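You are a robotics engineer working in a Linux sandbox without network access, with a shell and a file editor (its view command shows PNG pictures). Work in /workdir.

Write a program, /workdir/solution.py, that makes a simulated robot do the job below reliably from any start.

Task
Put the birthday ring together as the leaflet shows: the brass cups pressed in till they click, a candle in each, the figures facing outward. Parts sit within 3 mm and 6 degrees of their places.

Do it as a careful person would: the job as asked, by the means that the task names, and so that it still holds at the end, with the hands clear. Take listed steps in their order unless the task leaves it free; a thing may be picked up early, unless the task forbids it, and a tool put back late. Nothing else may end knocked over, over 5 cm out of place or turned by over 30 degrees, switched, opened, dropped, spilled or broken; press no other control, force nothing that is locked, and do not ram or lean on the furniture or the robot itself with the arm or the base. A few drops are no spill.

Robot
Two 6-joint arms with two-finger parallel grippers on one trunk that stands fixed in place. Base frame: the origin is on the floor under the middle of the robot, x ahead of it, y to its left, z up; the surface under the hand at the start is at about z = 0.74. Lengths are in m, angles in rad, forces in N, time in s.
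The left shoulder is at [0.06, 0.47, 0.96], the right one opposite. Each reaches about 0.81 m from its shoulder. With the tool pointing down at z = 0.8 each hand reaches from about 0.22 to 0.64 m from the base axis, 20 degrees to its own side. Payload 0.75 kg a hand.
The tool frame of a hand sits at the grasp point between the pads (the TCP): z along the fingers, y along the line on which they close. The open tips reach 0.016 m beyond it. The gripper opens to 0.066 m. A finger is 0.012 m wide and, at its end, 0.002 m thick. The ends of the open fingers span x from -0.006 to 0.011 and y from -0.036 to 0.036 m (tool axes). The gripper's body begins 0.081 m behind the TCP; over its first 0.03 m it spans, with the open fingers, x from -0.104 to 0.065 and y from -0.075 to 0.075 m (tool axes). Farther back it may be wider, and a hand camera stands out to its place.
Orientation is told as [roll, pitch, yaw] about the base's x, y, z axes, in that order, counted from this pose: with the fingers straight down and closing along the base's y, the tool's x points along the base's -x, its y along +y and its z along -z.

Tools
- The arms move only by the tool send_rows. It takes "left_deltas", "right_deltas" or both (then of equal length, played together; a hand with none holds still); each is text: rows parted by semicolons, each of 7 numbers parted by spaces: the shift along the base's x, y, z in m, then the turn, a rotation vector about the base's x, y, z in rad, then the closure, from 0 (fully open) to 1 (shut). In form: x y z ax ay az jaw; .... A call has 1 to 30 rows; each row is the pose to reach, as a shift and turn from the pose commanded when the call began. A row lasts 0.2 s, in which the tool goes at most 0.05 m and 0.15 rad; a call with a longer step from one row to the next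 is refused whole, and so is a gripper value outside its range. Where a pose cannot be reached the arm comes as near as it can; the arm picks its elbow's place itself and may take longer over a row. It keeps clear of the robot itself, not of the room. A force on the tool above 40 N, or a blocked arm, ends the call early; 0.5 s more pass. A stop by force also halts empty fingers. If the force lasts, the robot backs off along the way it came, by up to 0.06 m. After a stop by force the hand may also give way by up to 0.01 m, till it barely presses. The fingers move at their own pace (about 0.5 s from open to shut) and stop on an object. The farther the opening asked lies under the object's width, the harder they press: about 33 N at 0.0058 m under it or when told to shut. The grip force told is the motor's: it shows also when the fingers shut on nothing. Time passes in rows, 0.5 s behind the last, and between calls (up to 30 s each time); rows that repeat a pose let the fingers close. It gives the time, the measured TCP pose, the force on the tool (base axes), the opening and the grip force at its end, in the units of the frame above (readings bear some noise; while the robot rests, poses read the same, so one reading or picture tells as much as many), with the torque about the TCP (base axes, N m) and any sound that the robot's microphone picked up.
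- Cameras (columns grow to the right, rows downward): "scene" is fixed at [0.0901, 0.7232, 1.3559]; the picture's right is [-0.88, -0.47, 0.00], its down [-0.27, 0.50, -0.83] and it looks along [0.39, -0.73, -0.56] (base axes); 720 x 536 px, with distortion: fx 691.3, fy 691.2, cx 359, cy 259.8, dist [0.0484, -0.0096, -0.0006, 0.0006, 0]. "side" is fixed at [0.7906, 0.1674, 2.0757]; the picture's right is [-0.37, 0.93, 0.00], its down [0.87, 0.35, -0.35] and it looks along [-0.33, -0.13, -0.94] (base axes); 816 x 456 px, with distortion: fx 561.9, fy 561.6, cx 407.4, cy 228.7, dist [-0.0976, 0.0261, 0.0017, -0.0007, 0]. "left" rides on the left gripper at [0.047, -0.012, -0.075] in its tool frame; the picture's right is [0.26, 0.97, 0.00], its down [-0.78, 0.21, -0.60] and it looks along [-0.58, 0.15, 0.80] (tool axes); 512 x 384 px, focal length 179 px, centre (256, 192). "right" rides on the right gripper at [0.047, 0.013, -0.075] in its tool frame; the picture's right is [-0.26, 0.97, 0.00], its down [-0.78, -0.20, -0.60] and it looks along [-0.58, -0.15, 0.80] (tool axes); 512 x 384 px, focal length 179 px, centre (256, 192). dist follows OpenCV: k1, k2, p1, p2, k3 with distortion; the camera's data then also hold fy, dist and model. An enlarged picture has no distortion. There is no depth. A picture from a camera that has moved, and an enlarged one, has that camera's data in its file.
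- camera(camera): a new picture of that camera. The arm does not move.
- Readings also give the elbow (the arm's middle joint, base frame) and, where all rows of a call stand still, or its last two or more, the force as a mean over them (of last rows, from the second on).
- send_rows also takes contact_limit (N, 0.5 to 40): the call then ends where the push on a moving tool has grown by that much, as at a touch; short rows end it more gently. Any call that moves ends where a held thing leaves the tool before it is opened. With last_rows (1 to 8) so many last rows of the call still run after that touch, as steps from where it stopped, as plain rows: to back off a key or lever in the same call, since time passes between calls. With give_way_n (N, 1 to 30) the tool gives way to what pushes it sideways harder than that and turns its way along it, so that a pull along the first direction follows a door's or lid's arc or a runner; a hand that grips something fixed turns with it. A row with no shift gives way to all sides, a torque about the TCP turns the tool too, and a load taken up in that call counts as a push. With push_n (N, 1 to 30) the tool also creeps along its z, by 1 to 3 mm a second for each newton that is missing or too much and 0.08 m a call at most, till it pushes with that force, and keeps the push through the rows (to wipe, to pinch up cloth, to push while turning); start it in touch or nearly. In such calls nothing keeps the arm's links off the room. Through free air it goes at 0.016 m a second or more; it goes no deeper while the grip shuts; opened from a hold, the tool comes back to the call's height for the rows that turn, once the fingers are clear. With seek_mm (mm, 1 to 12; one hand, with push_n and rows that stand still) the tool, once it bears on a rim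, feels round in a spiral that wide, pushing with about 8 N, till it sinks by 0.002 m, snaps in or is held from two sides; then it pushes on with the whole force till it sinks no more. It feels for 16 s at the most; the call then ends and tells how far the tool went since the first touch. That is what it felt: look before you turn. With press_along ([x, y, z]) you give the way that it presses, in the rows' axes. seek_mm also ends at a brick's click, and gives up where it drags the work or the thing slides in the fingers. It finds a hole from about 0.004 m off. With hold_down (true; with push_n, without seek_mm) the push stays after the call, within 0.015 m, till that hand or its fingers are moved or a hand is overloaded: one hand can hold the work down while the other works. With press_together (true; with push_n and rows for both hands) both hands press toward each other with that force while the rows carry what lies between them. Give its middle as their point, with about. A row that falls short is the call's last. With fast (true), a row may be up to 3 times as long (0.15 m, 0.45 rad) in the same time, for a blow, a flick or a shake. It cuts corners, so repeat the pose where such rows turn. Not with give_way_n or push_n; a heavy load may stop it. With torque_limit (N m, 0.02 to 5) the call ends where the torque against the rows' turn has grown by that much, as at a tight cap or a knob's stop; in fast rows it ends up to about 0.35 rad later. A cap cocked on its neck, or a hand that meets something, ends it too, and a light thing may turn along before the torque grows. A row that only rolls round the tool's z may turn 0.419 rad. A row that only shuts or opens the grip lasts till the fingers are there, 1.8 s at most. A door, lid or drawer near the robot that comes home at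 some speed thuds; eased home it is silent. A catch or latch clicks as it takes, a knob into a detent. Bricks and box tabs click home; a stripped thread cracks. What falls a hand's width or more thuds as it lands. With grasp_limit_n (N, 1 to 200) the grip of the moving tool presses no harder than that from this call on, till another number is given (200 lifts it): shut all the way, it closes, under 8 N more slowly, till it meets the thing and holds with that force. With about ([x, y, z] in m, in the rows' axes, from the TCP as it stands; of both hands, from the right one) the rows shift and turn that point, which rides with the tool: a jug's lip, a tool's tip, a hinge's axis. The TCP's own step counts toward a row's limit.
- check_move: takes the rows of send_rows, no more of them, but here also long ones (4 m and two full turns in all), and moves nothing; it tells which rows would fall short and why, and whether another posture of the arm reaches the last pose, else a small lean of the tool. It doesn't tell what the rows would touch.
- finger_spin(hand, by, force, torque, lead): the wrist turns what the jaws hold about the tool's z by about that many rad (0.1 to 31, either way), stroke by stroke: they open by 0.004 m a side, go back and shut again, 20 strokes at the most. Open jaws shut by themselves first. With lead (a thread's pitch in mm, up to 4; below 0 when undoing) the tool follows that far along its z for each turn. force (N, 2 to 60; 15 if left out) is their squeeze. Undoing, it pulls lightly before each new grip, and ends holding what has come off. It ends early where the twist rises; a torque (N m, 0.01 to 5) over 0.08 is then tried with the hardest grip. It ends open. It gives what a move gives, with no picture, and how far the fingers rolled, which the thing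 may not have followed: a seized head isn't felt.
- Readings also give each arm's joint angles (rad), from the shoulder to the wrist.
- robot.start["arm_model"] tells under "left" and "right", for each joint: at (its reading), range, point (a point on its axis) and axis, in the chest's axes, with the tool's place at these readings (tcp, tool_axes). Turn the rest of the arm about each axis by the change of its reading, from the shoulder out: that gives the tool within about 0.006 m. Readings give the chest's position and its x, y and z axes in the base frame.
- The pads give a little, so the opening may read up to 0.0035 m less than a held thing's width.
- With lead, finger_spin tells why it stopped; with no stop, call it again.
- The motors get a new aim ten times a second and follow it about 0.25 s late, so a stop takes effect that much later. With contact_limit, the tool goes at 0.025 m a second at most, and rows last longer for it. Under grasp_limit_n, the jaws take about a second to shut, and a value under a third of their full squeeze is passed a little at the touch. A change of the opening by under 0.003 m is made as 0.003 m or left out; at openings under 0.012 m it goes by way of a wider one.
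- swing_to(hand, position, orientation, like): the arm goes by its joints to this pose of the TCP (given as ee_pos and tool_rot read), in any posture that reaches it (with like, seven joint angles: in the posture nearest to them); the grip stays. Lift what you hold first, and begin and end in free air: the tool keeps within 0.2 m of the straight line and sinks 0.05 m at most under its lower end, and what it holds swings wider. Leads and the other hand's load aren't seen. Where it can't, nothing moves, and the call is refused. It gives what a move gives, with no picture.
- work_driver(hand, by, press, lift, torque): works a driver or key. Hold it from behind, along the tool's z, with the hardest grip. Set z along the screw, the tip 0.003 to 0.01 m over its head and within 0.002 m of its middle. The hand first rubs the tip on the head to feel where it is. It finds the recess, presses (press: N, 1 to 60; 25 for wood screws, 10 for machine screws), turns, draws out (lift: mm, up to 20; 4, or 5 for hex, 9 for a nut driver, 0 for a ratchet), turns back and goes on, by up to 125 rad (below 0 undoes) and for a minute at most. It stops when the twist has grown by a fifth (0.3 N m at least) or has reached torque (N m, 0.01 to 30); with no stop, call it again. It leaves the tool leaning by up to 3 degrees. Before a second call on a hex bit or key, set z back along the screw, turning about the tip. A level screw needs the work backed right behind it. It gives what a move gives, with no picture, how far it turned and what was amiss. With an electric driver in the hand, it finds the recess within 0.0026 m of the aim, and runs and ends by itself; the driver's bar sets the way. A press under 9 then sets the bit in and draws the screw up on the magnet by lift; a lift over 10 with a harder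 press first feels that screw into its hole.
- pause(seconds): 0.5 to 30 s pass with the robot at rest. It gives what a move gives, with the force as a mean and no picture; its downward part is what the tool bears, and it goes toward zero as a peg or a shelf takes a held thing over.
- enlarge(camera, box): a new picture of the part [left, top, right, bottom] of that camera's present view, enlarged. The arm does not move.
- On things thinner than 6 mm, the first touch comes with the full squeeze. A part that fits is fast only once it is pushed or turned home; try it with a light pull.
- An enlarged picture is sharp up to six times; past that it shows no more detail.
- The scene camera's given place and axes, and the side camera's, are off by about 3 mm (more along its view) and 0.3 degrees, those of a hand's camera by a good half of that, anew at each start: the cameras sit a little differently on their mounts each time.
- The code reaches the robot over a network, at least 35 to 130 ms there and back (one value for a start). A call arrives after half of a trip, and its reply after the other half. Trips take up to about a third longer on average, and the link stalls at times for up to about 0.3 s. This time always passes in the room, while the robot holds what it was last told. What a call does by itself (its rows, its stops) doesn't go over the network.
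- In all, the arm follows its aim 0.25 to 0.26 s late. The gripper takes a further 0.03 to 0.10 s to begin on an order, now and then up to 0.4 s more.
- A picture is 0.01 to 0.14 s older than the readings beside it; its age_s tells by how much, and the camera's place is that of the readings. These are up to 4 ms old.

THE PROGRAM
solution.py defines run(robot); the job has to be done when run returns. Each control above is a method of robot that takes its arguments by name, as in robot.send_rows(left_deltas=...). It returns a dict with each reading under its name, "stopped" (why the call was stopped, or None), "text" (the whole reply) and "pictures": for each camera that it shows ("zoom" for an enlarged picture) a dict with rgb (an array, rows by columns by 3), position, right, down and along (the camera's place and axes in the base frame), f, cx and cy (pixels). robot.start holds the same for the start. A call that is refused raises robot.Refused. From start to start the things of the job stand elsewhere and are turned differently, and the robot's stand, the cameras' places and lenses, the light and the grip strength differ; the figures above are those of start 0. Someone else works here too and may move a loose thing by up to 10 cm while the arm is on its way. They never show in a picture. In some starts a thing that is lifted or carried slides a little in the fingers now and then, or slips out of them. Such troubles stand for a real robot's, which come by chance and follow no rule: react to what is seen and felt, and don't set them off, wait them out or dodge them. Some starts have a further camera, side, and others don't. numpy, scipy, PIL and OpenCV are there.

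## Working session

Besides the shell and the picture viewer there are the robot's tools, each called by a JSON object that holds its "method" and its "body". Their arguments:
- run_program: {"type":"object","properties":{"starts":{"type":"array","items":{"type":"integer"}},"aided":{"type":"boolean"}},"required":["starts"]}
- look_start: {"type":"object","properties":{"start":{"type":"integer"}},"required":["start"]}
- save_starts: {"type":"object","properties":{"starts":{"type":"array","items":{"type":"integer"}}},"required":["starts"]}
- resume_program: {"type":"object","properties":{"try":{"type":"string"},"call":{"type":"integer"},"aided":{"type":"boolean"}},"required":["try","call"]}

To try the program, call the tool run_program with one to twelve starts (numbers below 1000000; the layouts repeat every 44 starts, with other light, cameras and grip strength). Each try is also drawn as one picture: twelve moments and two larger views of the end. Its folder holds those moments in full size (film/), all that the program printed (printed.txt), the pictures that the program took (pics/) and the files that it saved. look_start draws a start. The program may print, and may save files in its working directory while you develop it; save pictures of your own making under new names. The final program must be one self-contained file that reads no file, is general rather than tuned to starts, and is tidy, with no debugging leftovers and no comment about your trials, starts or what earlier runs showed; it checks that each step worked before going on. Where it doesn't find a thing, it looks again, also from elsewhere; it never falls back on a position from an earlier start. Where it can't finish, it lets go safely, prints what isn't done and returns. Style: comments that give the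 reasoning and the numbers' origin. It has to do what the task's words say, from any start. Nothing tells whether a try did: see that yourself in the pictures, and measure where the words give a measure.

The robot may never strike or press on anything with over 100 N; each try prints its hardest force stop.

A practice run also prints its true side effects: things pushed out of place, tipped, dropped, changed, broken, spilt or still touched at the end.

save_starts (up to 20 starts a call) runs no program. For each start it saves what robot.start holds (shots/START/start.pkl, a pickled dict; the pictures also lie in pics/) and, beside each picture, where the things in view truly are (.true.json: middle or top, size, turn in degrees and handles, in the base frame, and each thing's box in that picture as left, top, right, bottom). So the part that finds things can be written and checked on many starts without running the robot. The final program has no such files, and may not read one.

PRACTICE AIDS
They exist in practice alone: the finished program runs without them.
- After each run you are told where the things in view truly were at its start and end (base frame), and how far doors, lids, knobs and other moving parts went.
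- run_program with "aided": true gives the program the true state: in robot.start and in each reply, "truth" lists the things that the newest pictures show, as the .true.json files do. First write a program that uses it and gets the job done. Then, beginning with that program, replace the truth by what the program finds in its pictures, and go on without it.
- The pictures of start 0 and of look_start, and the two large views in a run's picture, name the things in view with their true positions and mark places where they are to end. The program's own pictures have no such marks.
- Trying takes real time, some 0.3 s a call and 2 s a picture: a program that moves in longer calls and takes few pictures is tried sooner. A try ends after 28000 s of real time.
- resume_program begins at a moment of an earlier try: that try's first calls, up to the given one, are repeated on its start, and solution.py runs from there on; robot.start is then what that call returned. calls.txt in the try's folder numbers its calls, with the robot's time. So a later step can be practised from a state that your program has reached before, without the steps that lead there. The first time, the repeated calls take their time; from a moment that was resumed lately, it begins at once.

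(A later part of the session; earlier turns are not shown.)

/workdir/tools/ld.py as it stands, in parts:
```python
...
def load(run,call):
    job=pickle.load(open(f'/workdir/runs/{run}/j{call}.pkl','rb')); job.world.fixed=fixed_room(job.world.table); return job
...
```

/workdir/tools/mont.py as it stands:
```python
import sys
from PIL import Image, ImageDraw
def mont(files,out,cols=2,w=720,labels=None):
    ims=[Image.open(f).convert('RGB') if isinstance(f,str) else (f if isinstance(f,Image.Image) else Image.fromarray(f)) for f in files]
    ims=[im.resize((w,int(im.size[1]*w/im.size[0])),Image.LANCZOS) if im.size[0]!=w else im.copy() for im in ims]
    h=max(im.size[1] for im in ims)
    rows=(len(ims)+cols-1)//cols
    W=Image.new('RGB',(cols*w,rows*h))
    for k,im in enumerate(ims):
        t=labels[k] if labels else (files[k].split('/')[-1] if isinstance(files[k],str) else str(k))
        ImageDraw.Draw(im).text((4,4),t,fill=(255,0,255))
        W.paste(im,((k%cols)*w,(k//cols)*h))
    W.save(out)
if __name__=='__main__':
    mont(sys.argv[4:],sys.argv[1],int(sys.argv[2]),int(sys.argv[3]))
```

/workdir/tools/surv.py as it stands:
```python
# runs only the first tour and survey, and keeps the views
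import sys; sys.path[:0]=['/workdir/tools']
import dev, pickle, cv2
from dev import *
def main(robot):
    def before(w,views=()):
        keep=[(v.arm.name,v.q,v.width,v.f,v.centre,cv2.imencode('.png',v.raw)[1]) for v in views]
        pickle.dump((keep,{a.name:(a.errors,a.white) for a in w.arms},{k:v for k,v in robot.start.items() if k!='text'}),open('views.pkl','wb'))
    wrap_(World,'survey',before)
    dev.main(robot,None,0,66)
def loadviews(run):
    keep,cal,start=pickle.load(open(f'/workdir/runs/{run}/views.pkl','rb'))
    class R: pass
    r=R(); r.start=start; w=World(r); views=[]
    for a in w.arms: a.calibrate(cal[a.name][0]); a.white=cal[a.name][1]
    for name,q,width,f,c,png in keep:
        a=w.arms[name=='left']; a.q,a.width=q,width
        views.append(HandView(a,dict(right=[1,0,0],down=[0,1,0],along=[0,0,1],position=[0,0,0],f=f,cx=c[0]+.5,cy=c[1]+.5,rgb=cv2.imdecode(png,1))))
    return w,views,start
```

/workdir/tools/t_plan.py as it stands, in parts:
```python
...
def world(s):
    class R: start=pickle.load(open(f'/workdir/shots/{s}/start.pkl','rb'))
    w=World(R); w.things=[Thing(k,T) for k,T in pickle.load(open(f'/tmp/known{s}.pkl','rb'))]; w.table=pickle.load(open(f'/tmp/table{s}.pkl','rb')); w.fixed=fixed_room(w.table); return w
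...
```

```bash
cd /workdir && cat tools/dev.py tools/stub.sh tools/auto.py tools/sum.sh tools/build.py tools/dbg.py tools/sub.py; sed -n 15,60p runs/054_start14/log.txt | cut -c1-230
```

```text
# dev harness: logs and overlays round the real modules
import sys,pickle,os,time,traceback; sys.path[:0]=['/workdir/src','/workdir/tools']
import k_job, j_errand, h_world, i_plan, d_arm, c_vision
from k_job import *
from dbg import overlay
np.set_printoptions(precision=1,suppress=True,linewidth=200)
F=open('log.txt','a'); ROBOT=[None]; N=[0]; JOB=[None]
def log(*a): print(*a,file=F,flush=True)
def mm(v): return np.array(v)*1000
class Spy:
    USUAL=('time','left_','right_','chest','stops so far','right joints allow','left joints allow')
    def __init__(s,r): s.r=r; s.n=0; s.t=0
    seen=[]; tcp=[np.zeros(3)]
    def truth(s,r):
        t=r.get('truth') or []
        if isinstance(t,dict): t=t.get('things',[])
        tcp=s.tcp=[np.array(r[h+'_ee_pos']) for h in('left','right') if h+'_ee_pos' in r] or s.tcp
        for x in t:
            c=np.array(x['centre']); n=x['name']
            if any(n==m and norm(c-d)<0.006 for m,d in s.seen): continue
            job=JOB[0]; e=job and job.errand
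            if e and e.held is not None and min(norm(c-p) for p in tcp)<0.08: continue
            s.seen.append((n,c))
            if job and job.world.table is not None:
                near=min([norm(apply(th.T,CORES[th.kind].mean(0))[:2]-c[:2]) for th in job.world.things if th.kind in n.split() or (th.kind in QUARTERS and 'quarter' in n)],default=1)
                if near>0.015: log('MOVED',s.n,n,c.round(3).tolist(),'tilt',x.get('tilt'),'from belief %.0f mm'%(near*1000))
    def __getattr__(s,k):
        f=getattr(s.r,k)
        if not callable(f) or k=='Refused': return f
        def g(**kw):
            if s.n>=s.most: raise Enough()
            r=f(**kw); s.n+=1; s.t=r.get('time',s.t)
            s.truth(r)
            if k not in('camera','enlarge'):
                for l in r['text'].split('\n'):
                    if not l.startswith(s.USUAL): log('    >>',s.n,k,l[:200])
            return r
        return g
def shot(view,items,tag=''):
    N[0]+=1; cv2.imwrite(f'o{N[0]:03d}{tag}.jpg',overlay(view,items)[...,::-1]); return N[0]
def save(job,name):
    w=job.world; r=w.arms[0].robot; fx=w.fixed; w.fixed=None; rs=[a.reply for a in w.arms]; e=job.errand; job.errand=None
    for a in w.arms: a.robot=None; a.reply=None
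    pickle.dump(job,open(name,'wb')); w.fixed=fx; job.errand=e
    for a,x in zip(w.arms,rs): a.robot=r; a.reply=x
def restore(robot,path):
    job=pickle.load(open(path,'rb')); w=job.world; w.fixed=fixed_room(w.table)
    for a in w.arms: a.robot=robot; a.read(robot.start)
    return job
def wrap_(cls,name,before=None,after=None):
    f=getattr(cls,name)
    def g(self,*a,**k):
        c=before(self,*a,**k) if before else None
        r=f(self,*a,**k)
        if after: after(self,r,c,*a,**k)
        return r
    setattr(cls,name,g)
LAST=[None]
def fit_(views,bodies,*a,**k):
    if LAST[0]==(id(views[0]),ROBOT[0].n,tuple(b.kind for b in bodies)):
        H=c_vision.fit(views,bodies,*a,**k); sc=min(b.score for b in bodies)
        if sc>LAST[1]+.05: LAST[1]=sc; log('     refit',f'o{shot(views[0],bodies,bodies[-1].kind)}',*[f'{b.kind} {b.score:.2f}/{b.count} {mm(difference(b.T,T))}' for b,T in zip(bodies,LAST[2])])
        return H
    T0=[b.T.copy() for b in bodies]; v=views[0]
    rec=pickle.dumps(dict(raw=cv2.imencode('.jpg',v.raw,[1,96])[1],hidden=cv2.imencode('.png',v.hidden)[1],T=v.T,f=v.f,centre=v.centre,white=v.arm.white,bodies=bodies,args=a,tool=v.tool,arm=v.arm.name))
    H=c_vision.fit(views,bodies,*a,**k)
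    LAST[:]=[(id(v),ROBOT[0].n,tuple(b.kind for b in bodies)) if bodies[0].kind!='five' or a[0] is not None or not a[1] else None,min(b.score for b in bodies),T0]
    n=shot(views[0],bodies,bodies[-1].kind); open(f'v{n:03d}.pkl','wb').write(rec)
    log('   fit',f'o{n}',*[f'{b.kind} {b.score:.2f}/{b.count} {mm(difference(b.T,T))}' for b,T in zip(bodies,T0)]); return H
h_world.fit=j_errand.fit=k_job.fit=fit_
def things(w): return '; '.join(f"{t.kind} {t.T[0,3]:.3f},{t.T[1,3]:.3f}"+(f" y{yaw_of(t.T)/DEG:.0f}" if t.kind not in('cup','candle') else '')+(' LYING' if t.T[2,2]<.9 else '') for t in w.things if not t.seated)
_find=h_world.find
def find_(views,kind,*a,**k):
    r=_find(views,kind,*a,**k); log('   find',kind,len(views),*[f"[{b.colour_score*100:.0f} {b.score*100:.0f} {b.T[0,3]:.3f},{b.T[1,3]:.3f}{' L'*int(b.T[2,2]<.9)}]" for b in r[:COUNTS[kind]+1]]); return r
h_world.find=find_
def step0(job,place):
    n=ROBOT[0].n; save(job,f'j{n}.pkl'); log(f'STEP call {n} t {ROBOT[0].t:.0f}',place,'ring',mm(job.ring[:2,3]),round(yaw_of(job.ring)/DEG))
wrap_(Job,'step',step0)
wrap_(World,'survey',None,lambda w,*a:log('SURVEY',things(w)))
wrap_(World,'find_again',lambda w,t:log('FIND AGAIN',t,'call',ROBOT[0].n))
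wrap_(Errand,'approach',lambda e:log('  pick',e.kind,e.arm.name,'lean',e.grip.lean,'w',mm(e.grip.width),'final',e.move.final,'SKEW %.0f'%(e.move.skew/DEG)*bool(e.move.skew),mm(e.move.start[:2,3]),'->',mm(e.move.end[:2,3]),'elbow %.2f %.2f'%tuple(e.arm.joints(T@e.grip.T)[2] for T in (e.move.start,e.move.end)),'LYING'*int(e.move.start[2,2]<.9)),lambda e,r,c:r or log('  replan'))
wrap_(Errand,'pick',None,lambda e,r,c:log('  picked w',mm(e.arm.width).round(1),'held off',mm(difference(e.held,inverse(e.grip.T)))))
def dip1(a,r,c,T,p,span=0,height=0): d=difference(a.T@pose(None,p),T@pose(None,p)); log('   dip',ROBOT[0].n-c,'calls',mm(d),'F',a.reply[a.name+'_ft_force'])
wrap_(Arm,'dip',lambda *a,**k:ROBOT[0].n,dip1)
wrap_(Arm,'sink',lambda a,d:(ROBOT[0].n,a.T),lambda a,r,c,d:log('   sink',ROBOT[0].n-c[0],'calls, to seat',round((d-.004)*1000,1),'went',mm(difference(a.T,c[1])),'F',a.reply[a.name+'_ft_force']))
wrap_(Arm,'press',lambda a,p,f:a.T@pose(None,p),lambda a,r,c,p,f:log('   press',f,'clicked',a.clicked,mm(difference(a.T@pose(None,p),c))))
wrap_(Errand,'give_up',lambda e:log('GIVE UP holds',e.holds(),'w',mm(e.arm.width)))
wrap_(Place,'misfit',None,lambda p,r,c,*a:log('  misfit',p,'%.1f mm %.1f deg'%(r[0]*1000,r[1]/DEG)))
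wrap_(Job,'look_over',lambda j:(save(j,f'j{ROBOT[0].n}.pkl'),log('LOOK OVER call',ROBOT[0].n)))
P=open('plays.txt','a')
def play1(a,r,c,aims): print(ROBOT[0].n,a.name[0],sys._getframe(2).f_code.co_name,len(aims),'q',mm(a.q).round().astype(int),'aim-q',mm(a.aim-a.q).round().astype(int),'tcp',mm(a.T[:3,3]),'F',a.reply[a.name+'_ft_force'],'w',mm(a.width),file=P,flush=True)
wrap_(Arm,'play',None,play1)
wrap_(Arm,'dip',lambda a,T,p,span=0,height=0:print('DIP to q',mm(a.joints(T)).round().astype(int),'tcp',mm(T[:3,3]),file=P))
def swing1(a,r,c,q):
    if c[1] and np.abs(a.q-c[0]).max()>0.021: log('   DRIFT',ROBOT[0].n,a.name,mm(a.q-c[0]))
wrap_(Arm,'swing',lambda a,q:(a.q,q is a.aim),swing1)
import builtins
def print_(*a): log('PRINT',*a); None
k_job.print=print_
class Enough(BaseException): pass
def main(robot,resume=None,call=0,most=10**6):
    robot=ROBOT[0]=Spy(robot); robot.n=call; robot.most=call+most; t0=time.process_time()
    job=JOB[0]=restore(robot,resume) if resume else Job(robot)
    try:
        if not resume: job.prepare()
        job.build()
    except Trouble as t: print_('GIVING UP '+str(t))
    except Enough: return
    except Exception: log(traceback.format_exc()); print('CRASH')
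    job.withdraw()
    save(job,'end.pkl'); log('END',robot.n,'t',robot.t,'cpu',round(time.process_time()-t0),[str(p) for p in job.undone()]); print('undone',len(job.undone()))
# ring squareness
from t_round import errs
def ring1(w,r,c): log('  RING call',ROBOT[0].n,errs([q.T for k in QUARTERS for q in w.of_kind(k)]))
wrap_(World,'see_ring',None,ring1)
def grasp1(e,r,c): e.gr=e.arm.T
wrap_(Errand,'grasp',None,grasp1)
wrap_(Errand,'draw',lambda e,s:log('  DRAW',e.kind,mm(s)),None)
wrap_(Errand,'let_go',lambda e,*a:log('   let go, moved since grasp',mm(difference(e.arm.T,e.gr))) if hasattr(e,'gr') and norm(e.arm.T[:3,3]-e.gr[:3,3])<.015 else None)
wrap_(Job,'square',lambda j:j.places[3].filled and (save(j,f'j{ROBOT[0].n}.pkl'),log('SQUARE call',ROBOT[0].n)))
def each_step():
    wrap_(Job,'step',None,lambda j,r,c,p:j.world.see_ring() if j.places[3].filled and p not in (j.places[3],j.places[-1]) else None)
def end_looks():
    def more(j,r,c):
        w=j.world; ring=w.ring
        for _,arm in zip(range(3),w.look_from(j.ring[:3,3],0.27)):
            v=[arm.close_view(outline_of(q.kind,q.T),6*MM) for q in ring]
            try: w.measure(v[0],ring,more=v[1:]); log('  END RING',errs([q.T for k in QUARTERS for q in w.of_kind(k)]))
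            except Trouble as t: log('  END RING',t)
    wrap_(Job,'look_over',None,more)
#!/bin/bash
# stub.sh [RUN CALL [MOST_CALLS]] : dev harness as solution.py
if [ -n "$1" ]; then a=", '/workdir/runs/$1/j$2.pkl', $2"; fi
if [ -n "$3" ]; then a="$a, $3"; fi
printf "import sys; sys.path[:0]=['/workdir/tools']\nimport dev\ndef run(robot): dev.main(robot$a)\n" > /workdir/solution.py
# resume stub that finds its own state file: the saved job whose arms stand as robot.start says
import sys,glob,re; sys.path[:0]=['/workdir/tools']
import dev, pickle, numpy as np
def main(robot,cases,steps=1):
    def off(c):
        job=pickle.load(open(f'/workdir/runs/{c[0]}/j{c[1]}.pkl','rb'))
        return sum(dev.norm(a.reading(a.q)[:3,3]-robot.start[a.name+'_ee_pos']) for a in job.world.arms)
    run,call=min(cases,key=off); n=[0]
    def count(job,place):
        n[0]+=1
        if n[0]>steps: raise dev.Enough()
    dev.wrap_(dev.Job,'step',count)
    dev.log('RESUME',run,call); dev.main(robot,f'/workdir/runs/{run}/j{call}.pkl',call)
#!/bin/bash
# sum.sh NNN : troubles of a batch
for d in /workdir/runs/$1_start*; do echo "== $(basename $d) $(grep END $d/log.txt | cut -c1-150) dips $(grep -c '   dip' $d/log.txt)"; grep -E 'PRINT|>>.*(stopped|out of reach|thud|left the tool)|Traceback|Error|MOVED|DRIFT' $d/log.txt | sed 's/PRINT Looking again, since//' | cut -c1-130 | uniq -c | head -${2:-12}; done
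# concatenates src/*.py into one file:  python3 tools/build.py [OUT]
import glob,re,sys
parts=[open('/workdir/src/header.txt').read().rstrip('\n')+'\n']
for i,f in enumerate(sorted(glob.glob('/workdir/src/[a-z]_*.py'))):
    s=re.sub(r'^from [a-z]_\w+ import \*\n+','',open(f).read())
    parts.append(('\n' if i==0 else '\n\n')+s.rstrip('\n')+'\n')
out=sys.argv[1] if len(sys.argv)>1 else '/workdir/solution.py'
open(out,'w').write(''.join(parts)); compile(''.join(parts),out,'exec'); print(out,sum(p.count('\n') for p in parts),'lines')
import sys; sys.path[:0]=['/workdir/src','/workdir/tools']
from c_vision import *
import pickle,glob,time,json
from mont import mont
np.set_printoptions(precision=2,suppress=True,linewidth=200)
def overlay(view,items,scale=1):
    im=cv2.resize(view.raw,None,fx=scale,fy=scale,interpolation=cv2.INTER_CUBIC) if scale!=1 else view.raw.copy()
    for it in items:
        b=it if isinstance(it,Body) else Body(it[0],it[1],None)
        for pts,n,c in [x for p in b.pieces() for x in outline_points(view,p,view.hidden,0*view.hidden,4.0/scale)]:
            for u in (view.project(pts)+0.5)*scale-0.5: cv2.circle(im,(int(round(u[0])),int(round(u[1]))),0 if scale==1 else 1,(0,255,255) if c!='blue' else (255,255,0),-1)
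    return im
def truth_bodies(truth):
    out=[];qi=0
    for t in truth:
        n=t['name'];c=t['centre'];T=flat(c[0],c[1],t['yaw']*DEG)
        if 'quarter' in n: out.append((QUARTERS[qi],T@pose(None,(0,0.0088,0)))); qi+=1
        elif 'cup' in n: out.append(('cup',T))
        elif 'candle' in n: out.append(('candle',shifted(T,UP*0.005)))
        else: out.append((n.split()[0],T))
    return out

def loadfit(path):
    d=pickle.load(open(path,'rb')); T=d['T']
    v=View(dict(right=T[:3,0],down=T[:3,1],along=T[:3,2],position=T[:3,3],f=d['f'],cx=d['centre'][0]+.5,cy=d['centre'][1]+.5,rgb=cv2.imdecode(d['raw'],1)),d['white'])
    for b in d['bodies']: b.cups=getattr(b,'cups',[])
    v.hidden=cv2.imdecode(d['hidden'],0); v.tool=d['tool']; return v,d['bodies'],d['args']
def sub(path, old, new):
    s=open(path).read()
    assert s.count(old)==1, (path, s.count(old), old[:70])
    open(path,'w').write(s.replace(old,new))
def between(path, start, end, new):
    s=open(path).read()
    assert s.count(start)==1, (path, s.count(start), start[:70])
    a=s.index(start); b=s.index(end,a+1) if end else len(s)
    open(path,'w').write(s[:a]+new+s[b:])
  picked w 11.1 held off [ -1.4  -0.4   1.1   8.1 -16.4  -0.3]
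   fit o3 flower 0.94/96 [ 0.   0.   0.  -0.3 -1.8 -3.4]
   sink 2 calls, to seat 3.2 went [ 1.9  0.  -5.7  1.8 -5.   2.3] F [-5.8, -5.6, 20.5]
   fit o4 flower 0.97/161 [-0.5 -1.1 -0.   0.2  0.   8.8]
STEP call 82 t 154 the blue quarter ring [404. -64.] 30
  pick heart right lean -16 w 12.0 final False  [339.1 -86.4] -> [335.  65.] elbow 1.75 1.05 
   fit o5 heart 0.98/164 [-0.2 -0.8 -0.   0.4 -0.  -7.4]
   fit o6 heart 0.98/94 [ 0.   0.6 -0.2 21.3  0.8  1.4]
  picked w 11.1 held off [ -0.2  -0.    1.2  -2.2 -21.2  -0.9]
   fit o7 heart 0.94/94 [ 0.   0.  -0.   1.4 -1.1 -0.1]
   sink 1 calls, to seat 1.4 went [ 0.2  0.5 -3.  -0.  -0.  -0.1] F [-6.9, -16.7, 8.2]
   fit o8 heart 0.93/163 [ -0.8  -0.9  -0.    0.2  -0.2 -10.3]
STEP call 97 t 174 the blue quarter ring [404. -64.] 30
  pick cup right lean 0 w 25.0 final False  [ 432.  -121.8] -> [ 440. -370.] elbow 1.31 1.91 
   fit o9 cup 0.99/172 [-0.1 -0.1 -0.   0.  -0.1  2.5]
   fit o10 cup 0.99/155 [  0.4   0.3  -0.1  13.  -10.   -0.1]
  picked w 23.5 held off [  0.3  -0.   -1.3  -2.7 -16.2   0.1]
   fit o11 cup 0.97/154 [ 0.  -0.  -0.2 -3.2  4.2  0.1]
   sink 2 calls, to seat 3.5 went [ 0.8  0.  -5.6  1.8 -0.5  1.5] F [-9.7, -3.0, 19.5]
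   fit o12 cup 0.20/168 [-0.9 -0.1  0.  -0.   0.   1.8]
     refit o13 cup 0.33/164 [-4.  -3.6 -0.   0.  -0.  -4.6]
PRINT Looking again, since the cup is not where it was.
GIVE UP holds False w 39.5
FIND AGAIN cup call 115
   find cup 3 [99 61 0.433,-0.368 L] [90 65 0.568,-0.496 L] [71 28 0.553,-0.513 L] [53 20 0.568,-0.513]
STEP call 129 t 217 the blue quarter ring [404. -64.] 30
  pick blue right lean -40 w 44.0 final False  [565.4  30.3] -> [380. -40.] elbow 0.96 1.50 
   fit o14 blue 0.97/293 [-0.6  0.3 -0.  -0.3  0.3 -2.7]
   fit o15 blue 0.98/164 [ -0.5  -0.4   0.1  -4.1  -1.  -11.6]
  picked w 44.9 held off [-0.6 -0.2 -0.9 10.5  0.7  6.4]
   fit o16 blue 0.93/164 [ 0.1 -0.2 -0.1 -1.5 -5.5 -0.7]
   sink 1 calls, to seat 1.5 went [ 0.4 -0.1 -2.7  1.2 -2.1  5. ] F [-10.3, -9.3, 12.4]
   fit o17 blue 0.95/290 [-0.7  0.8 -0.  -0.3 -0.4  5.7]
STEP call 146 t 250 the blue quarter ring [404. -64.] 30
  pick blue right lean 0 w 44.0 final True  [378.9 -41. ] -> [363.   7.] elbow 1.32 1.20 
   fit o18 blue 0.95/294 [-0.3  0.8 -0.  -0.3  0.2 -0.9]
   fit o19 blue 0.97/248 [-0.2 -0.3 -0.3 11.8  6.  -2.6]
  picked w 44.7 held off [  0.8   0.3  -0.4   0.4 -13.2   2.6]
   fit o20 blue 0.97/246 [-0.1  0.  -0.2 -0.9  0.8  0.4]
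   sink 2 calls, to seat 1.9 went [ 0.7  0.9 -3.6  2.6 -1.5  0.7] F [-9.0, -16.1, 14.3]
   fit o21 blue 0.96/294 [-0.   0.1 -0.   0.1  0.2  7.2]
STEP call 162 t 270 the green quarter ring [404.1 -63.2] 30
  pick green left lean -24 w 44.0 final True  [581.5 231.7] -> [ 333.3 -104.7] elbow 1.21 1.02 
   fit o22 green 0.98/303 [ 0.1  0.2 -0.  -0.2  0.1 -0.7]
   fit o23 green 0.97/308 [-0.3 -0.7 -0.4 -7.5  3.5 -1.8]
  picked w 44.9 held off [-0.9 -0.4  0.8  5.3 -6.6 -0.4]
```

```bash
cd /workdir && rm -f /tmp/w/m.png; mkdir -p /tmp/w; ls runs/054_start14/o009* runs/054_start14/o01[0-3]*; python3 tools/mont.py /tmp/w/m.png 3 420 runs/054_start14/o009* runs/054_start14/o01[0-3]*; grep -n "" runs/054_start14/log.txt | sed -n '/LYING/,$p' | tail -n +2 | cut -c1-200 | grep -n -A45 'pick cup.*LYING' | head -90; awk '$1>=97 && $1<=116' runs/054_start14/plays.txt | cut -c1-200
```

```text
runs/054_start14/o009cup.jpg
runs/054_start14/o010cup.jpg
runs/054_start14/o011cup.jpg
runs/054_start14/o012cup.jpg
runs/054_start14/o013cup.jpg
69:258:  pick cup right lean 40 w 25.0 final True  [ 667.2 -501.6] -> [484.6 -52.6] elbow 1.50 1.23 LYING
70-259:   fit o91 cup 0.40/173 [  1.8  -1.6  -0.5   0.6  -1.2 -43.2]
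71-260:     refit o92 cup 0.47/173 [  2.1  -2.   -0.8  -1.6   4.9 -22.9]
72-261:PRINT Looking again, since the cup is not where it was.
73-262:GIVE UP holds False w 38.9
74-263:FIND AGAIN cup call 813
75-264:   find cup 3 [84 50 0.659,-0.513 L] [68 38 0.558,-0.507 L] [52 21 0.639,-0.511]
76-265:   find cup 6 [84 59 0.657,-0.513 L] [66 36 0.556,-0.498 L]
77-266:STEP call 840 t 1372 a cup in the red quarter ring [402.9 -62.3] 30
78-267:PRINT Looking again, since no hand can bring the cup to its place.
79-268:   find blue 18 [95 93 0.362,0.009] [48 22 0.313,-0.033]
80-269:   find green 18 [89 85 0.330,-0.105]
81-270:   find yellow 18 [95 92 0.443,-0.135] [56 23 0.380,-0.148]
82-271:   find red 18 [84 81 0.474,-0.022]
83-272:   find five 18 [99 87 0.437,-0.224]
84-273:   find flower 18 [99 94 0.337,-0.278] [58 29 0.234,0.512]
85-274:   find heart 18 [99 86 0.335,0.065]
86-275:   find cup 18 [96 70 0.666,-0.520 L] [99 57 0.604,0.397 L] [87 60 0.650,-0.498 L] [90 53 0.566,-0.490 L] [90 51 0.703,0.037 L] [99 46 0.601,0.411 L]
87-276:   find candle 18 [99 100 0.612,-0.230] [99 100 0.620,-0.268] [99 98 0.604,-0.192] [99 97 0.597,-0.153] [99 97 0.588,-0.116] [83 82 0.625,-0.268]
88-277:SURVEY five 0.437,-0.224 y139; flower 0.337,-0.278 y135; heart 0.335,0.065 y44; cup 0.666,-0.520 LYING; candle 0.612,-0.230; candle 0.620,-0.268; candle 0.604,-0.192; candle 0.597,-0.153; candle 0
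89-278:STEP call 903 t 1476 a cup in the red quarter ring [402.3 -62.4] 30
90:279:  pick cup right lean 40 w 25.0 final True  [ 666.4 -519.7] -> [484.  -53.1] elbow 1.41 1.24 LYING
91-280:   fit o93 cup 0.38/176 [ -0.1  -0.7   0.4   1.2   4.2 -46.7]
92-281:PRINT Looking again, since the cup is not where it was.
93-282:GIVE UP holds False w 38.9
94-283:FIND AGAIN cup call 909
95-284:   find cup 3 [85 64 0.658,-0.511 L] [72 37 0.557,-0.506 L] [47 20 0.628,-0.504 L]
96-285:STEP call 923 t 1531 a cup in the red quarter ring [402.3 -62.4] 30
97-286:PRINT Looking again, since no hand can bring the cup to its place.
98-287:   find blue 18 [95 94 0.362,0.009] [48 19 0.314,-0.034]
99-288:   find green 18 [90 90 0.330,-0.104] [48 40 0.323,-0.038]
100-289:   find yellow 18 [94 91 0.443,-0.134] [53 31 0.374,-0.141]
101-290:   find red 18 [84 78 0.474,-0.022]
102-291:   find five 18 [99 84 0.437,-0.224]
103-292:   find flower 18 [97 98 0.336,-0.278] [49 21 0.599,0.451 L]
104-293:   find heart 18 [99 89 0.335,0.065]
105-294:   find cup 18 [96 70 0.668,-0.518 L] [99 57 0.604,0.398 L] [91 60 0.566,-0.492 L] [73 69 0.559,-0.501 L] [87 47 0.642,-0.504 L] [81 50 0.698,0.085 L]
106-295:   find candle 18 [99 100 0.620,-0.268] [99 100 0.613,-0.230] [99 99 0.596,-0.153] [99 99 0.605,-0.191] [99 94 0.588,-0.115] [68 57 0.620,-0.231]
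107-296:SURVEY five 0.437,-0.224 y140; flower 0.336,-0.278 y136; heart 0.335,0.065 y44; cup 0.668,-0.518 LYING; candle 0.620,-0.268; candle 0.613,-0.230; candle 0.596,-0.153; candle 0.605,-0.191; candle 0
108-297:STEP call 986 t 1633 a cup in the red quarter ring [402.6 -62.1] 30
109:298:  pick cup right lean 40 w 25.0 final True  [ 667.7 -518.5] -> [484.2 -52.4] elbow 1.40 1.23 LYING
110-299:   fit o94 cup 0.35/175 [-0.2  0.3  0.5 -0.4 -0.8 -8.8]
111-300:PRINT Looking again, since the cup is not where it was.
112-301:GIVE UP holds False w 38.9
113-302:FIND AGAIN cup call 992
114-303:   find cup 3 [86 60 0.658,-0.510 L] [70 44 0.558,-0.505 L]
115-304:STEP call 1006 t 1693 a cup in the red quarter ring [402.6 -62.1] 30
116-305:PRINT Looking again, since no hand can bring the cup to its place.
117-306:   find blue 18 [95 93 0.362,0.009] [49 24 0.313,-0.033]
118-307:   find green 18 [90 85 0.330,-0.105] [48 39 0.323,-0.040]
119-308:   find yellow 18 [93 93 0.443,-0.135] [57 44 0.380,-0.143]
120-309:   find red 18 [85 82 0.474,-0.021]
121-310:   find five 18 [100 79 0.436,-0.223]
122-311:   find flower 18 [98 97 0.337,-0.278] [61 29 0.595,0.464]
123-312:   find heart 18 [99 87 0.335,0.065]
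124-313:   find cup 18 [93 74 0.557,-0.498 L] [97 60 0.667,-0.502 L] [99 57 0.604,0.397 L] [64 62 0.553,-0.484 L] [89 43 0.704,0.037 L] [98 37 0.607,0.402 L]
125-314:   find candle 18 [99 100 0.598,-0.153] [99 100 0.613,-0.230] [99 100 0.605,-0.191] [99 100 0.620,-0.268] [99 98 0.589,-0.115] [78 99 0.623,-0.268]
126-315:SURVEY five 0.436,-0.223 y136; flower 0.337,-0.278 y136; heart 0.335,0.065 y44; cup 0.667,-0.502 LYING; candle 0.598,-0.153; candle 0.613,-0.230; candle 0.605,-0.191; candle 0.620,-0.268; candle 0
127-316:STEP call 1069 t 1795 a cup in the red quarter ring [402.5 -62.3] 30
128:317:  pick cup right lean 40 w 25.0 final True  [ 666.6 -501.5] -> [484.2 -52.6] elbow 1.51 1.24 LYING
129-318:   fit o95 cup 0.34/172 [ 1.4 -1.2 -0.5  3.6 -5.2 -6.1]
130-319:     refit o96 cup 0.40/176 [  2.1  -2.6  -0.7  -3.3   2.8 -44.7]
131-320:PRINT Looking again, since the cup is not where it was.
132-321:GIVE UP holds False w 38.9
133-322:FIND AGAIN cup call 1075
134-323:   find cup 3 [84 44 0.658,-0.516 L] [68 20 0.554,-0.501 L] [51 23 0.629,-0.503 L]
135-324:   find cup 6 [84 52 0.657,-0.513 L] [66 40 0.554,-0.504]
136-325:   find blue 18 [95 93 0.362,0.009] [48 22 0.313,-0.033]
137-326:   find green 18 [89 86 0.330,-0.104] [47 42 0.323,-0.040]
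138-327:   find yellow 18 [95 93 0.443,-0.135] [56 22 0.381,-0.149]
139-328:   find red 18 [84 82 0.474,-0.021]
140-329:   find five 18 [99 87 0.437,-0.224]
141-330:   find flower 18 [99 97 0.337,-0.277] [59 34 0.233,0.514]
142-331:   find heart 18 [99 82 0.335,0.065]
143-332:   find cup 18 [97 74 0.671,-0.513 L] [99 57 0.604,0.397 L] [92 61 0.557,-0.499 L] [90 49 0.703,0.038 L] [90 44 0.645,-0.509 L] [82 47 0.694,0.054 L]
144-333:   find candle 18 [99 100 0.612,-0.230] [99 100 0.620,-0.268] [99 98 0.597,-0.153] [99 96 0.604,-0.192] [99 94 0.588,-0.115] [49 73 0.588,-0.201]
145-334:SURVEY five 0.437,-0.224 y140; flower 0.337,-0.277 y136; heart 0.335,0.065 y44; cup 0.671,-0.513 LYING; candle 0.612,-0.230; candle 0.620,-0.268; candle 0.597,-0.153; candle 0.604,-0.192; candle 0
146-335:STEP call 1165 t 1978 a cup in the red quarter ring [402.3 -61.9] 30
147:336:  pick cup right lean -54 w 25.0 final True  [ 671.1 -513.4] -> [484.  -52.8] elbow 1.39 1.30 LYING
148-337:   fit o97 cup 0.26/133 [-0.1 -0.7 -0.1  0.7  0.  29.1]
149-338:     refit o98 cup 0.37/132 [ 5.3  0.  -0.3  2.3 -0.9 85.7]
150-339:PRINT Looking again, since the cup is not where it was.
151-340:GIVE UP holds False w 38.9
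152-341:FIND AGAIN cup call 1171
153-342:   find cup 3 [83 61 0.659,-0.512 L] [69 36 0.557,-0.505 L]
154-343:SQUARE call 1184
155-344:   fit o99 blue 1.00/567 [-0.4 -0.5  0.  -0.   0.7  6.9] green 0.98/696 [-0.6 -0.7 -0.  -0.2 -0.2  3.6] yellow 0.98/503 [-0.1 -0.3 -0.  -0.2 -0.2  1.2] red 0.92/436 [-0.6  0.7  0.1  0.3 -0.  -0.7]
156-345:  RING call 1190 worst 1.7 yellow dx   1.6 dy   0.2 yaw -0.31 skew -0.63
157-346:  pick yellow right lean 0 w 44.0 final True  [ 442.2 -134.1] -> [ 442.2 -134.1] elbow 1.32 1.32 
158-347:   fit o100 yellow 0.94/270 [ 0.2 -0.9 -0.  -0.2  0.2  2.7]
99 r follow 11 q [ 772  753 1303  -36 1099  -62] aim-q [-3 -5  0  1 -6 -4] tcp [ 434.1 -118.8  796.2] F [1.5, 2.2, 5.2] w 39.1
101 r follow 5 q [ 772  801 1313  -42 1043  -66] aim-q [-1 -8  0  0 -4 -3] tcp [ 434.3 -119.8  769.4] F [1.2, 1.7, 4.3] w 39.1
102 r set_jaw 1 q [ 771  801 1313  -40 1042  -68] aim-q [ 0 -8  0 -2 -3 -1] tcp [ 434.4 -120.   769. ] F [-0.6, -0.4, 6.0] w 23.5
103 r follow 7 q [ 771  747 1304  -38 1104  -69] aim-q [  0 -47 -14  -1   6   1] tcp [ 434.5 -119.6  799.4] F [1.2, 1.7, -8.3] w 23.5
105 r follow 20 q [ 279  471 1884  -50  816  -68] aim-q [-4 -1  1  3 -6 -6] tcp [ 444.5 -369.   786.6] F [3.1, 1.2, 5.2] w 23.5
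107 r follow 5 q [ 277  497 1895  -44  779  -75] aim-q [-3  0 -1  6 -7 -2] tcp [ 443.2 -369.4  774.4] F [2.1, 1.0, 5.2] w 23.5
108 r sink 2 q [ 277  511 1893  -43  775  -76] aim-q [  0   2  -5   0 -16   1] tcp [ 442.  -369.7  768.9] F [-11.6, -3.0, 12.4] w 23.5
109 r sink 2 q [ 276  511 1893  -42  764  -79] aim-q [ 1 17 -7  0 -9  3] tcp [ 444.  -369.4  768.8] F [-9.7, -3.0, 19.5] w 23.5
110 r relax 1 q [ 277  512 1891  -45  766  -76] aim-q [ -1 -21  -5   4  -1  -4] tcp [ 444.4 -369.2  768.9] F [-4.3, -0.9, 2.5] w 23.5
111 r set_jaw 1 q [ 276  512 1892  -42  763  -80] aim-q [  0 -20  -7   1   1   0] tcp [ 444.6 -369.3  768.9] F [-2.5, -0.4, 0.7] w 39.5
112 r follow 6 q [ 276  454 1878  -39  836  -85] aim-q [  0 -41  -7  -1  -1   4] tcp [ 445.6 -368.6  794.8] F [-1.1, -0.7, -9.9] w 39.5
114 r set_jaw 1 q [ 276  453 1878  -39  836  -84] aim-q [  0 -40  -6  -2  -1   4] tcp [ 446.1 -368.5  795.3] F [-0.3, 0.7, -9.1] w 39.5
115 r follow 8 q [ 276  370 1847  -36  951  -88] aim-q [  0 -41  -7  -3   0   3] tcp [ 446.8 -367.7  835.8] F [-1.3, -0.5, -9.2] w 39.5
```

View /tmp/w/m.png

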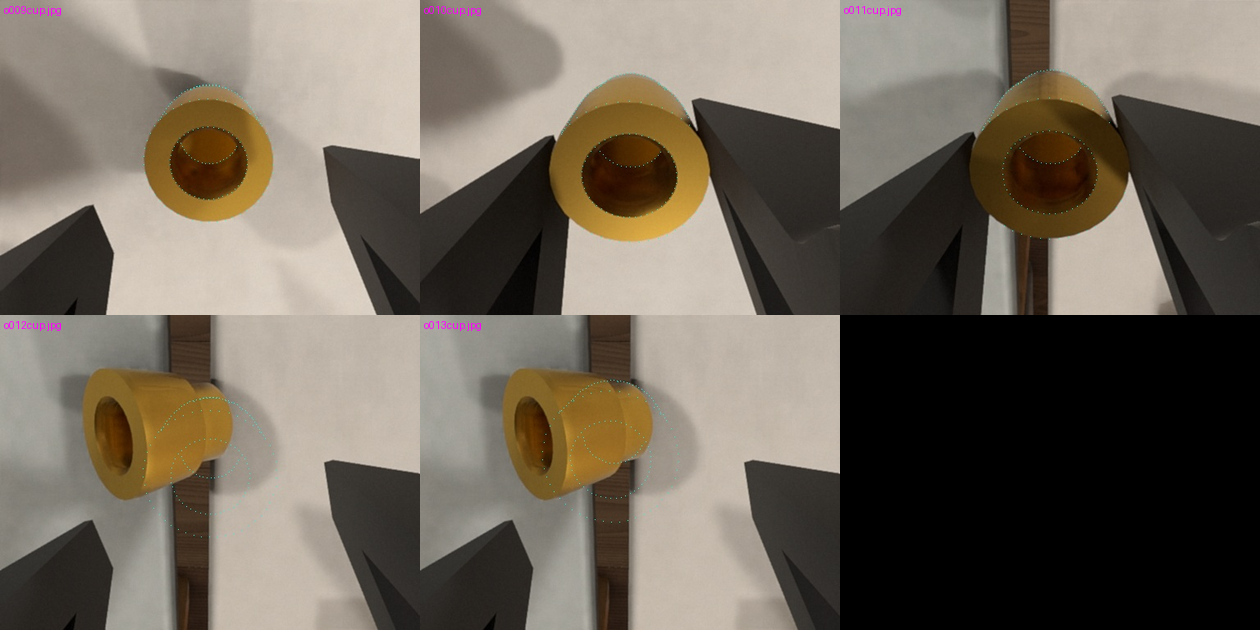

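```bash
cd /workdir; cat tools/repics.py; ls /tmp/cal*.pkl /tmp/w | head -60; ls runs | tail -50 | tr '\n' ' '; df -h /workdir | tail -1; nproc
```

```text
# rebuilds the tours of an unaided try from its saved pictures
import sys,glob,json; sys.path[:0]=['/workdir/tools']
from surv import *
from PIL import Image
def zooms(run):
    out=[]
    for j in sorted(glob.glob(f'/workdir/runs/{run}/pics/*zoom*.json'),key=lambda j:int(j.split('/')[-1].split('_')[0])):
        d=json.load(open(j)); d['file']=j[:-4]+'png'; d['T']=pose(np.c_[d['right'],d['down'],d['along']],d['position']); out.append(d)
    return out
def tours(run,like,count):
    w,ref,start=loadviews(like); z0=zooms(like); z=zooms(run); views=[]
    for i in range(18*count):
        r=ref[i%18]; a=r.arm; d=z[2*i]; R0=a.reading(r.q); T0=z0[2*(i%18)]['T']
        u,_,vt=np.linalg.svd((d['T']@inverse(T0)@R0)[:3,:3]); T=d['T']@inverse(T0)@R0; T[:3,:3]=u@vt
        a.q,a.width=a.angles(T),r.width
        rgb=np.hstack([np.array(Image.open(x['file']).convert('RGB')) for x in z[2*i:2*i+2]])
        views.append(HandView(a,dict(d,rgb=rgb)))
    return w,views
/tmp/cal0.pkl
/tmp/cal1.pkl
/tmp/cal10.pkl
/tmp/cal18.pkl
/tmp/cal24.pkl
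/tmp/cal29.pkl
/tmp/cal37.pkl
/tmp/cal41.pkl
/tmp/cal7.pkl
/tmp/cal8.pkl

/tmp/w:
a.pkl
a.txt
a0.pkl
a2.pkl
b.pkl
b.txt
b0.pkl
b2.pkl
e1.py
e2.py
ends.py
log.txt
m.png
orth.py
plays.txt
r_042_start18_136.png
r_042_start19_113.png
r_042_start19_125.png
r_042_start20_109.png
r_042_start21_106.png
r_042_start22_110.png
r_042_start22_122.png
r_042_start23_123.png
r_042_start24_118.png
r_042_start25_104.png
r_043_start26_121.png
r_043_start27_126.png
r_043_start28_112.png
r_043_start29_114.png
r_043_start29_125.png
r_043_start30_106.png
r_043_start30_119.png
r_043_start31_109.png
r_043_start31_121.png
r_043_start32_106.png
r_043_start33_111.png
r_043_start34_121.png
r_044_start35_127.png
r_044_start36_124.png
r_044_start37_114.png
r_044_start38_103.png
r_044_start38_113.png
r_044_start39_118.png
r_044_start40_110.png
r_044_start41_120.png
r_044_start42_151.png
r_044_start42_162.png
r_044_start43_115.png
043_start32 043_start33 043_start34 044_start35 044_start36 044_start37 044_start38 044_start39 044_start40 044_start41 044_start42 044_start43 045_start35 046_start36 047_start42 048_start18 049_start42 050_start100 050_start117 050_start119 050_start122 050_start127 050_start133 050_start54 050_start60 050_start68 050_start86 051_start21 051_start60 051_start86 052_start220 052_start222 052_start223 052_start224 052_start225 052_start226 052_start227 052_start228 052_start229 052_start231 052_start233 052_start234 053_start13 053_start14 053_start4 053_start7 054_start0 054_start13 054_start14 054_start4 /dev/vda        252G   15G   67G  19% /
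2
```

```bash
cd /workdir && cat tools/surv.py; ls runs/051_start21 | head; ls runs/053_start7/pics | head -5; ls runs/053_start7/pics | wc -l; ls runs/052_start228/pics | wc -l;  ls runs/042_start18/pics | wc -l; cat > /tmp/w/maps.py <<'E'
import sys,glob,pickle; sys.path[:0]=['/workdir/src','/workdir/tools']
from k_job import *
from mont import mont
fs=[]
for d in sorted(glob.glob('/workdir/runs/04[2-4]_start*'))[:20]+['/workdir/runs/054_start14']:
    js=sorted(glob.glob(d+'/j*.pkl'),key=lambda f:int(f.split('/j')[-1][:-4]))
    t=pickle.load(open(js[0],'rb')).world.table
    im=np.dstack([t.bare*200,t.bare*200,t.bare*200]).astype(np.uint8); im[t.heights>0]=(0,0,255)
    f='/tmp/w/map_%s.png'%d.split('_start')[-1]; cv2.imwrite(f,im[::-1,::-1]); fs.append(f)
print(*fs)
E
rm -f /tmp/w/m.png; python3 tools/mont.py /tmp/w/m.png 5 340 $(python3 /tmp/w/maps.py)
```

```text
# runs only the first tour and survey, and keeps the views
import sys; sys.path[:0]=['/workdir/tools']
import dev, pickle, cv2
from dev import *
def main(robot):
    def before(w,views=()):
        keep=[(v.arm.name,v.q,v.width,v.f,v.centre,cv2.imencode('.png',v.raw)[1]) for v in views]
        pickle.dump((keep,{a.name:(a.errors,a.white) for a in w.arms},{k:v for k,v in robot.start.items() if k!='text'}),open('views.pkl','wb'))
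    wrap_(World,'survey',before)
    dev.main(robot,None,0,66)
def loadviews(run):
    keep,cal,start=pickle.load(open(f'/workdir/runs/{run}/views.pkl','rb'))
    class R: pass
    r=R(); r.start=start; w=World(r); views=[]
    for a in w.arms: a.calibrate(cal[a.name][0]); a.white=cal[a.name][1]
    for name,q,width,f,c,png in keep:
        a=w.arms[name=='left']; a.q,a.width=q,width
        views.append(HandView(a,dict(right=[1,0,0],down=[0,1,0],along=[0,0,1],position=[0,0,0],f=f,cx=c[0]+.5,cy=c[1]+.5,rgb=cv2.imdecode(png,1))))
    return w,views,start
calls.txt
film
film.png
j64.pkl
log.txt
pics
plays.txt
printed.txt
solution.py
views.pkl
000_left.json
000_left.png
000_right.json
000_right.png
000_scene.json
1942
308
340
```

View /tmp/w/m.png

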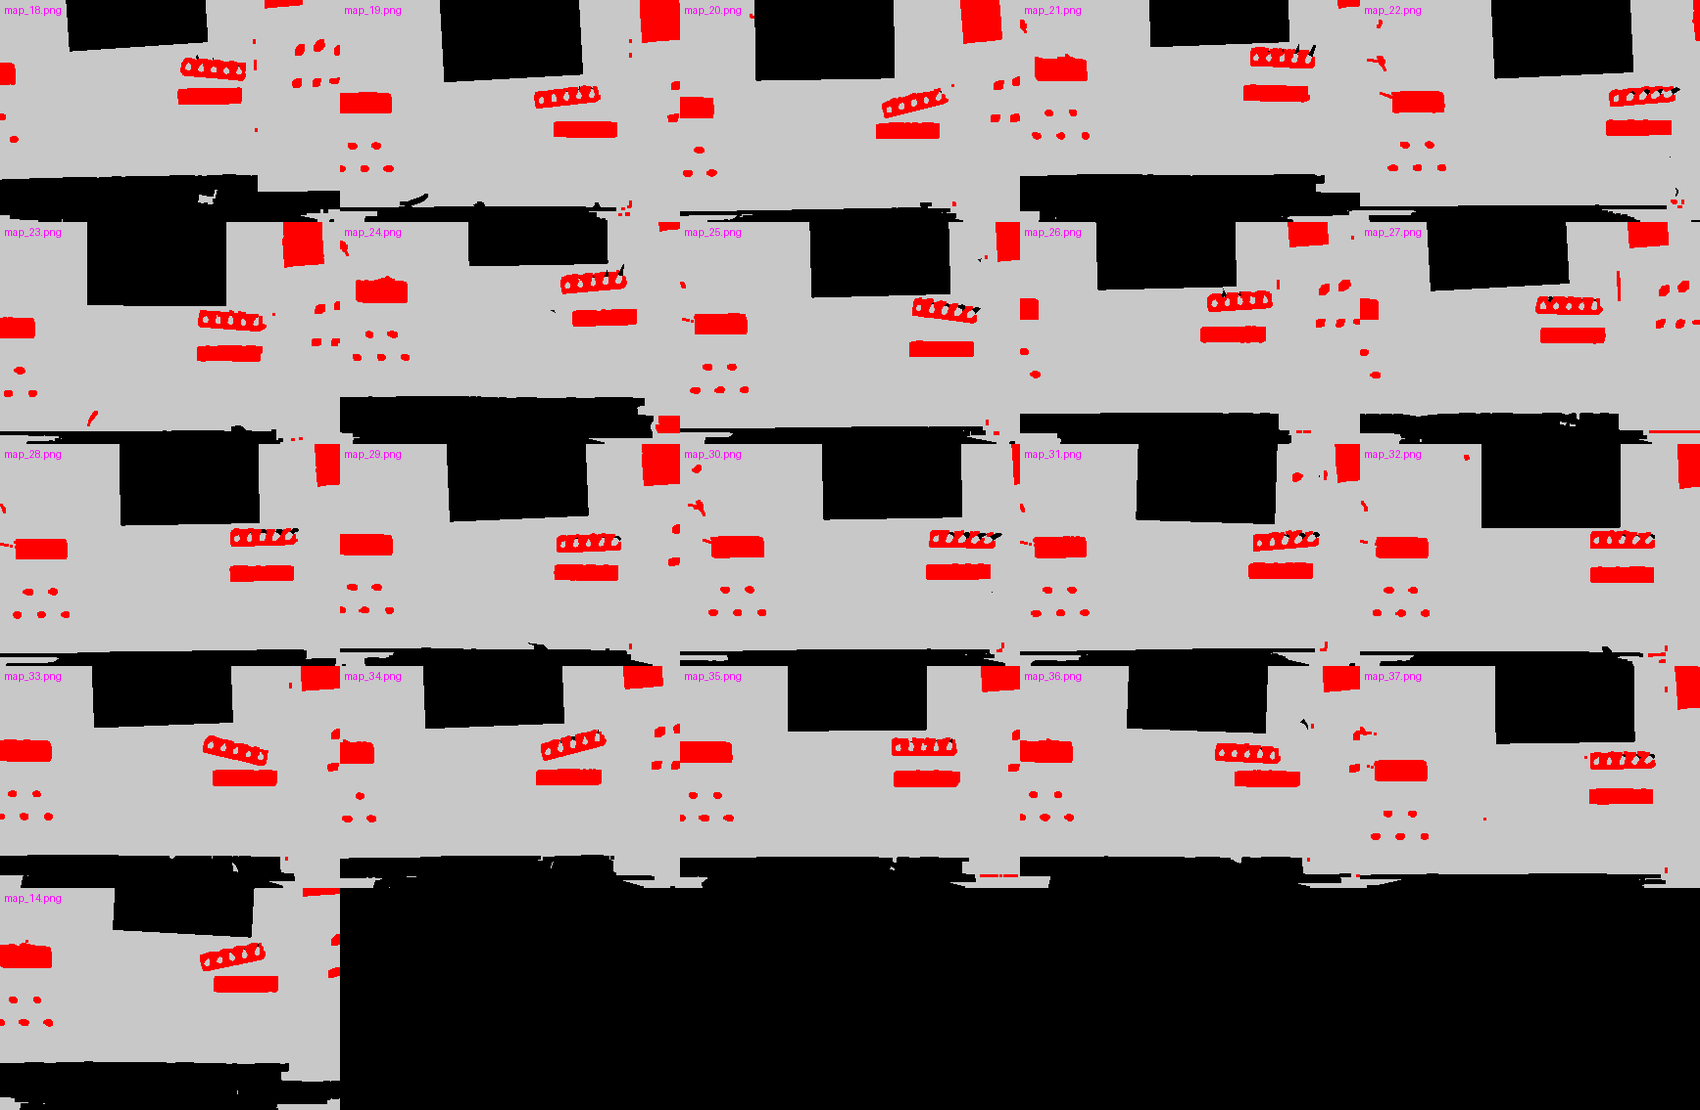

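```bash
cd /workdir && cat tools/t_survey.py | head -60; cat tools/truth.py | head -20; python3 - <<'E'
import json,glob
d=json.load(open(glob.glob('/workdir/shots/14/*/*scene.true.json')[0] if glob.glob('/workdir/shots/14/*/*scene.true.json') else glob.glob('/workdir/shots/14/*.true.json')[0]))
t=d if isinstance(d,list) else d.get('things')
for x in t: print(x['name'],x['centre'],x.get('size'))
E
```

```text
from dbg import *
from e_finding import *
from truth import things
def load(s,run='014'):
    L=pickle.load(open(f'/workdir/runs/{run}_start{s}/log.pkl','rb'))
    class R: start=pickle.load(open(f'/workdir/shots/{s}/start.pkl','rb'))
    A={h:Arm(R,h) for h in('right','left')}; V=[]
    for h,q,w,ps in L['views']:
        A[h].q,A[h].width=q,w; V.append(HandView(A[h],dict(ps[0],rgb=np.hstack([cv2.imdecode(p['rgb'],1) for p in ps]))))
    return list(A.values()),V
def calib(arms,V,say=print):
    t=time.time(); centres=[]
    for a in arms:
        own=[v for v in V if v.arm is a]; a.white=np.median([table_white(v.raw) for v in own],0)
        for v in own: v.balance(a.white)
        e=np.zeros(18); e[12:15]=camera_shift(own); a.calibrate(e); centres.append(e)
        for v in own: v.place()
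    S=first_sightings(V); say('first',[[sum(s.index==i and s.view.arm is a for s in S) for i in range(4)] for a in arms],round(time.time()-t,1))
    parts=[]
    for i,k in enumerate(QUARTERS):
        own=[s.T for s in S if s.index==i]; T=min(own,key=lambda T:sum(min(norm(T[:2,3]-U[:2,3]),.06) for U in own)); T=flat(*T[:2,3],yaw_of(T))
        parts.append(resting_body(k,T,0.1,1))
    for slack in (None,6*MM,3*MM):
        if slack:
            S=[sighting(v,i,p.kind,p.T,[(o.kind,o.T) for o in parts if o is not p],slack) for i,p in enumerate(parts) for v in showing(V,p.kind,p.T,20)]; n=len(S); S=[s for s in S if s]
        C=adjust(arms,S,parts,centres)
        for v in V: v.place()
        say(len(S),slack and n,*[a.errors[:9]*1000 for a in arms],round(time.time()-t,1))
    return parts,centres
if __name__=='__main__':
  np.set_printoptions(precision=1)
  for s in map(int,sys.argv[1:]):
    arms,V=load(s); parts,c=calib(arms,V); TB=truth_bodies(things(s))
    print(s,'eye',[x[12:15]*1000 for x in c],[a.errors[12:15]*1000 for a in arms],'err',*[difference(p.T,T)[[0,1,5]]*1000 for p,(k,T) in zip(parts,TB)])
def loadcal(s):
    arms,V=load(s); E,W,P,G,c=pickle.load(open(f'/tmp/cal{s}.pkl','rb'))
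    for a,e,w in zip(arms,E,W): a.calibrate(e); a.white=w
    for v in V: v.balance(v.arm.white); v.place()
    return arms,V,list(zip(QUARTERS,P)),[(k,G@T) for k,T in truth_bodies(things(s))]
import json,glob
def things(s):
    out=[]
    for f in sorted(glob.glob(f'/workdir/shots/{s}/pics/*.true.json')):
        for t in json.load(open(f))['things']:
            if not any(u['name']==t['name'] and u['centre']==t['centre'] for u in out): out.append(t)
    return out
ring quarter [0.561, 0.022, 0.749] [0.148, 0.062, 0.018]
ring quarter [0.586, 0.234, 0.749] [0.148, 0.062, 0.018]
ring quarter [0.36, 0.163, 0.749] [0.148, 0.062, 0.018]
ring quarter [0.485, 0.254, 0.749] [0.148, 0.062, 0.018]
birthday candle [0.585, -0.115, 0.785] [0.012, 0.012, 0.08]
birthday candle [0.593, -0.153, 0.785] [0.012, 0.012, 0.08]
birthday candle [0.601, -0.191, 0.785] [0.012, 0.012, 0.08]
birthday candle [0.61, -0.23, 0.785] [0.012, 0.012, 0.08]
birthday candle [0.618, -0.268, 0.785] [0.012, 0.012, 0.08]
heart figure [0.335, -0.087, 0.764] [0.042, 0.022, 0.048]
flower figure [0.444, -0.038, 0.768] [0.039, 0.022, 0.057]
five figure [0.434, -0.225, 0.771] [0.025, 0.022, 0.062]
brass candle cup [0.459, -0.284, 0.752] [0.025, 0.025, 0.025]
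brass candle cup [0.391, -0.312, 0.752] [0.025, 0.025, 0.025]
brass candle cup [0.563, 0.117, 0.752] [0.025, 0.025, 0.025]
brass candle cup [0.34, -0.216, 0.752] [0.025, 0.025, 0.025]
```

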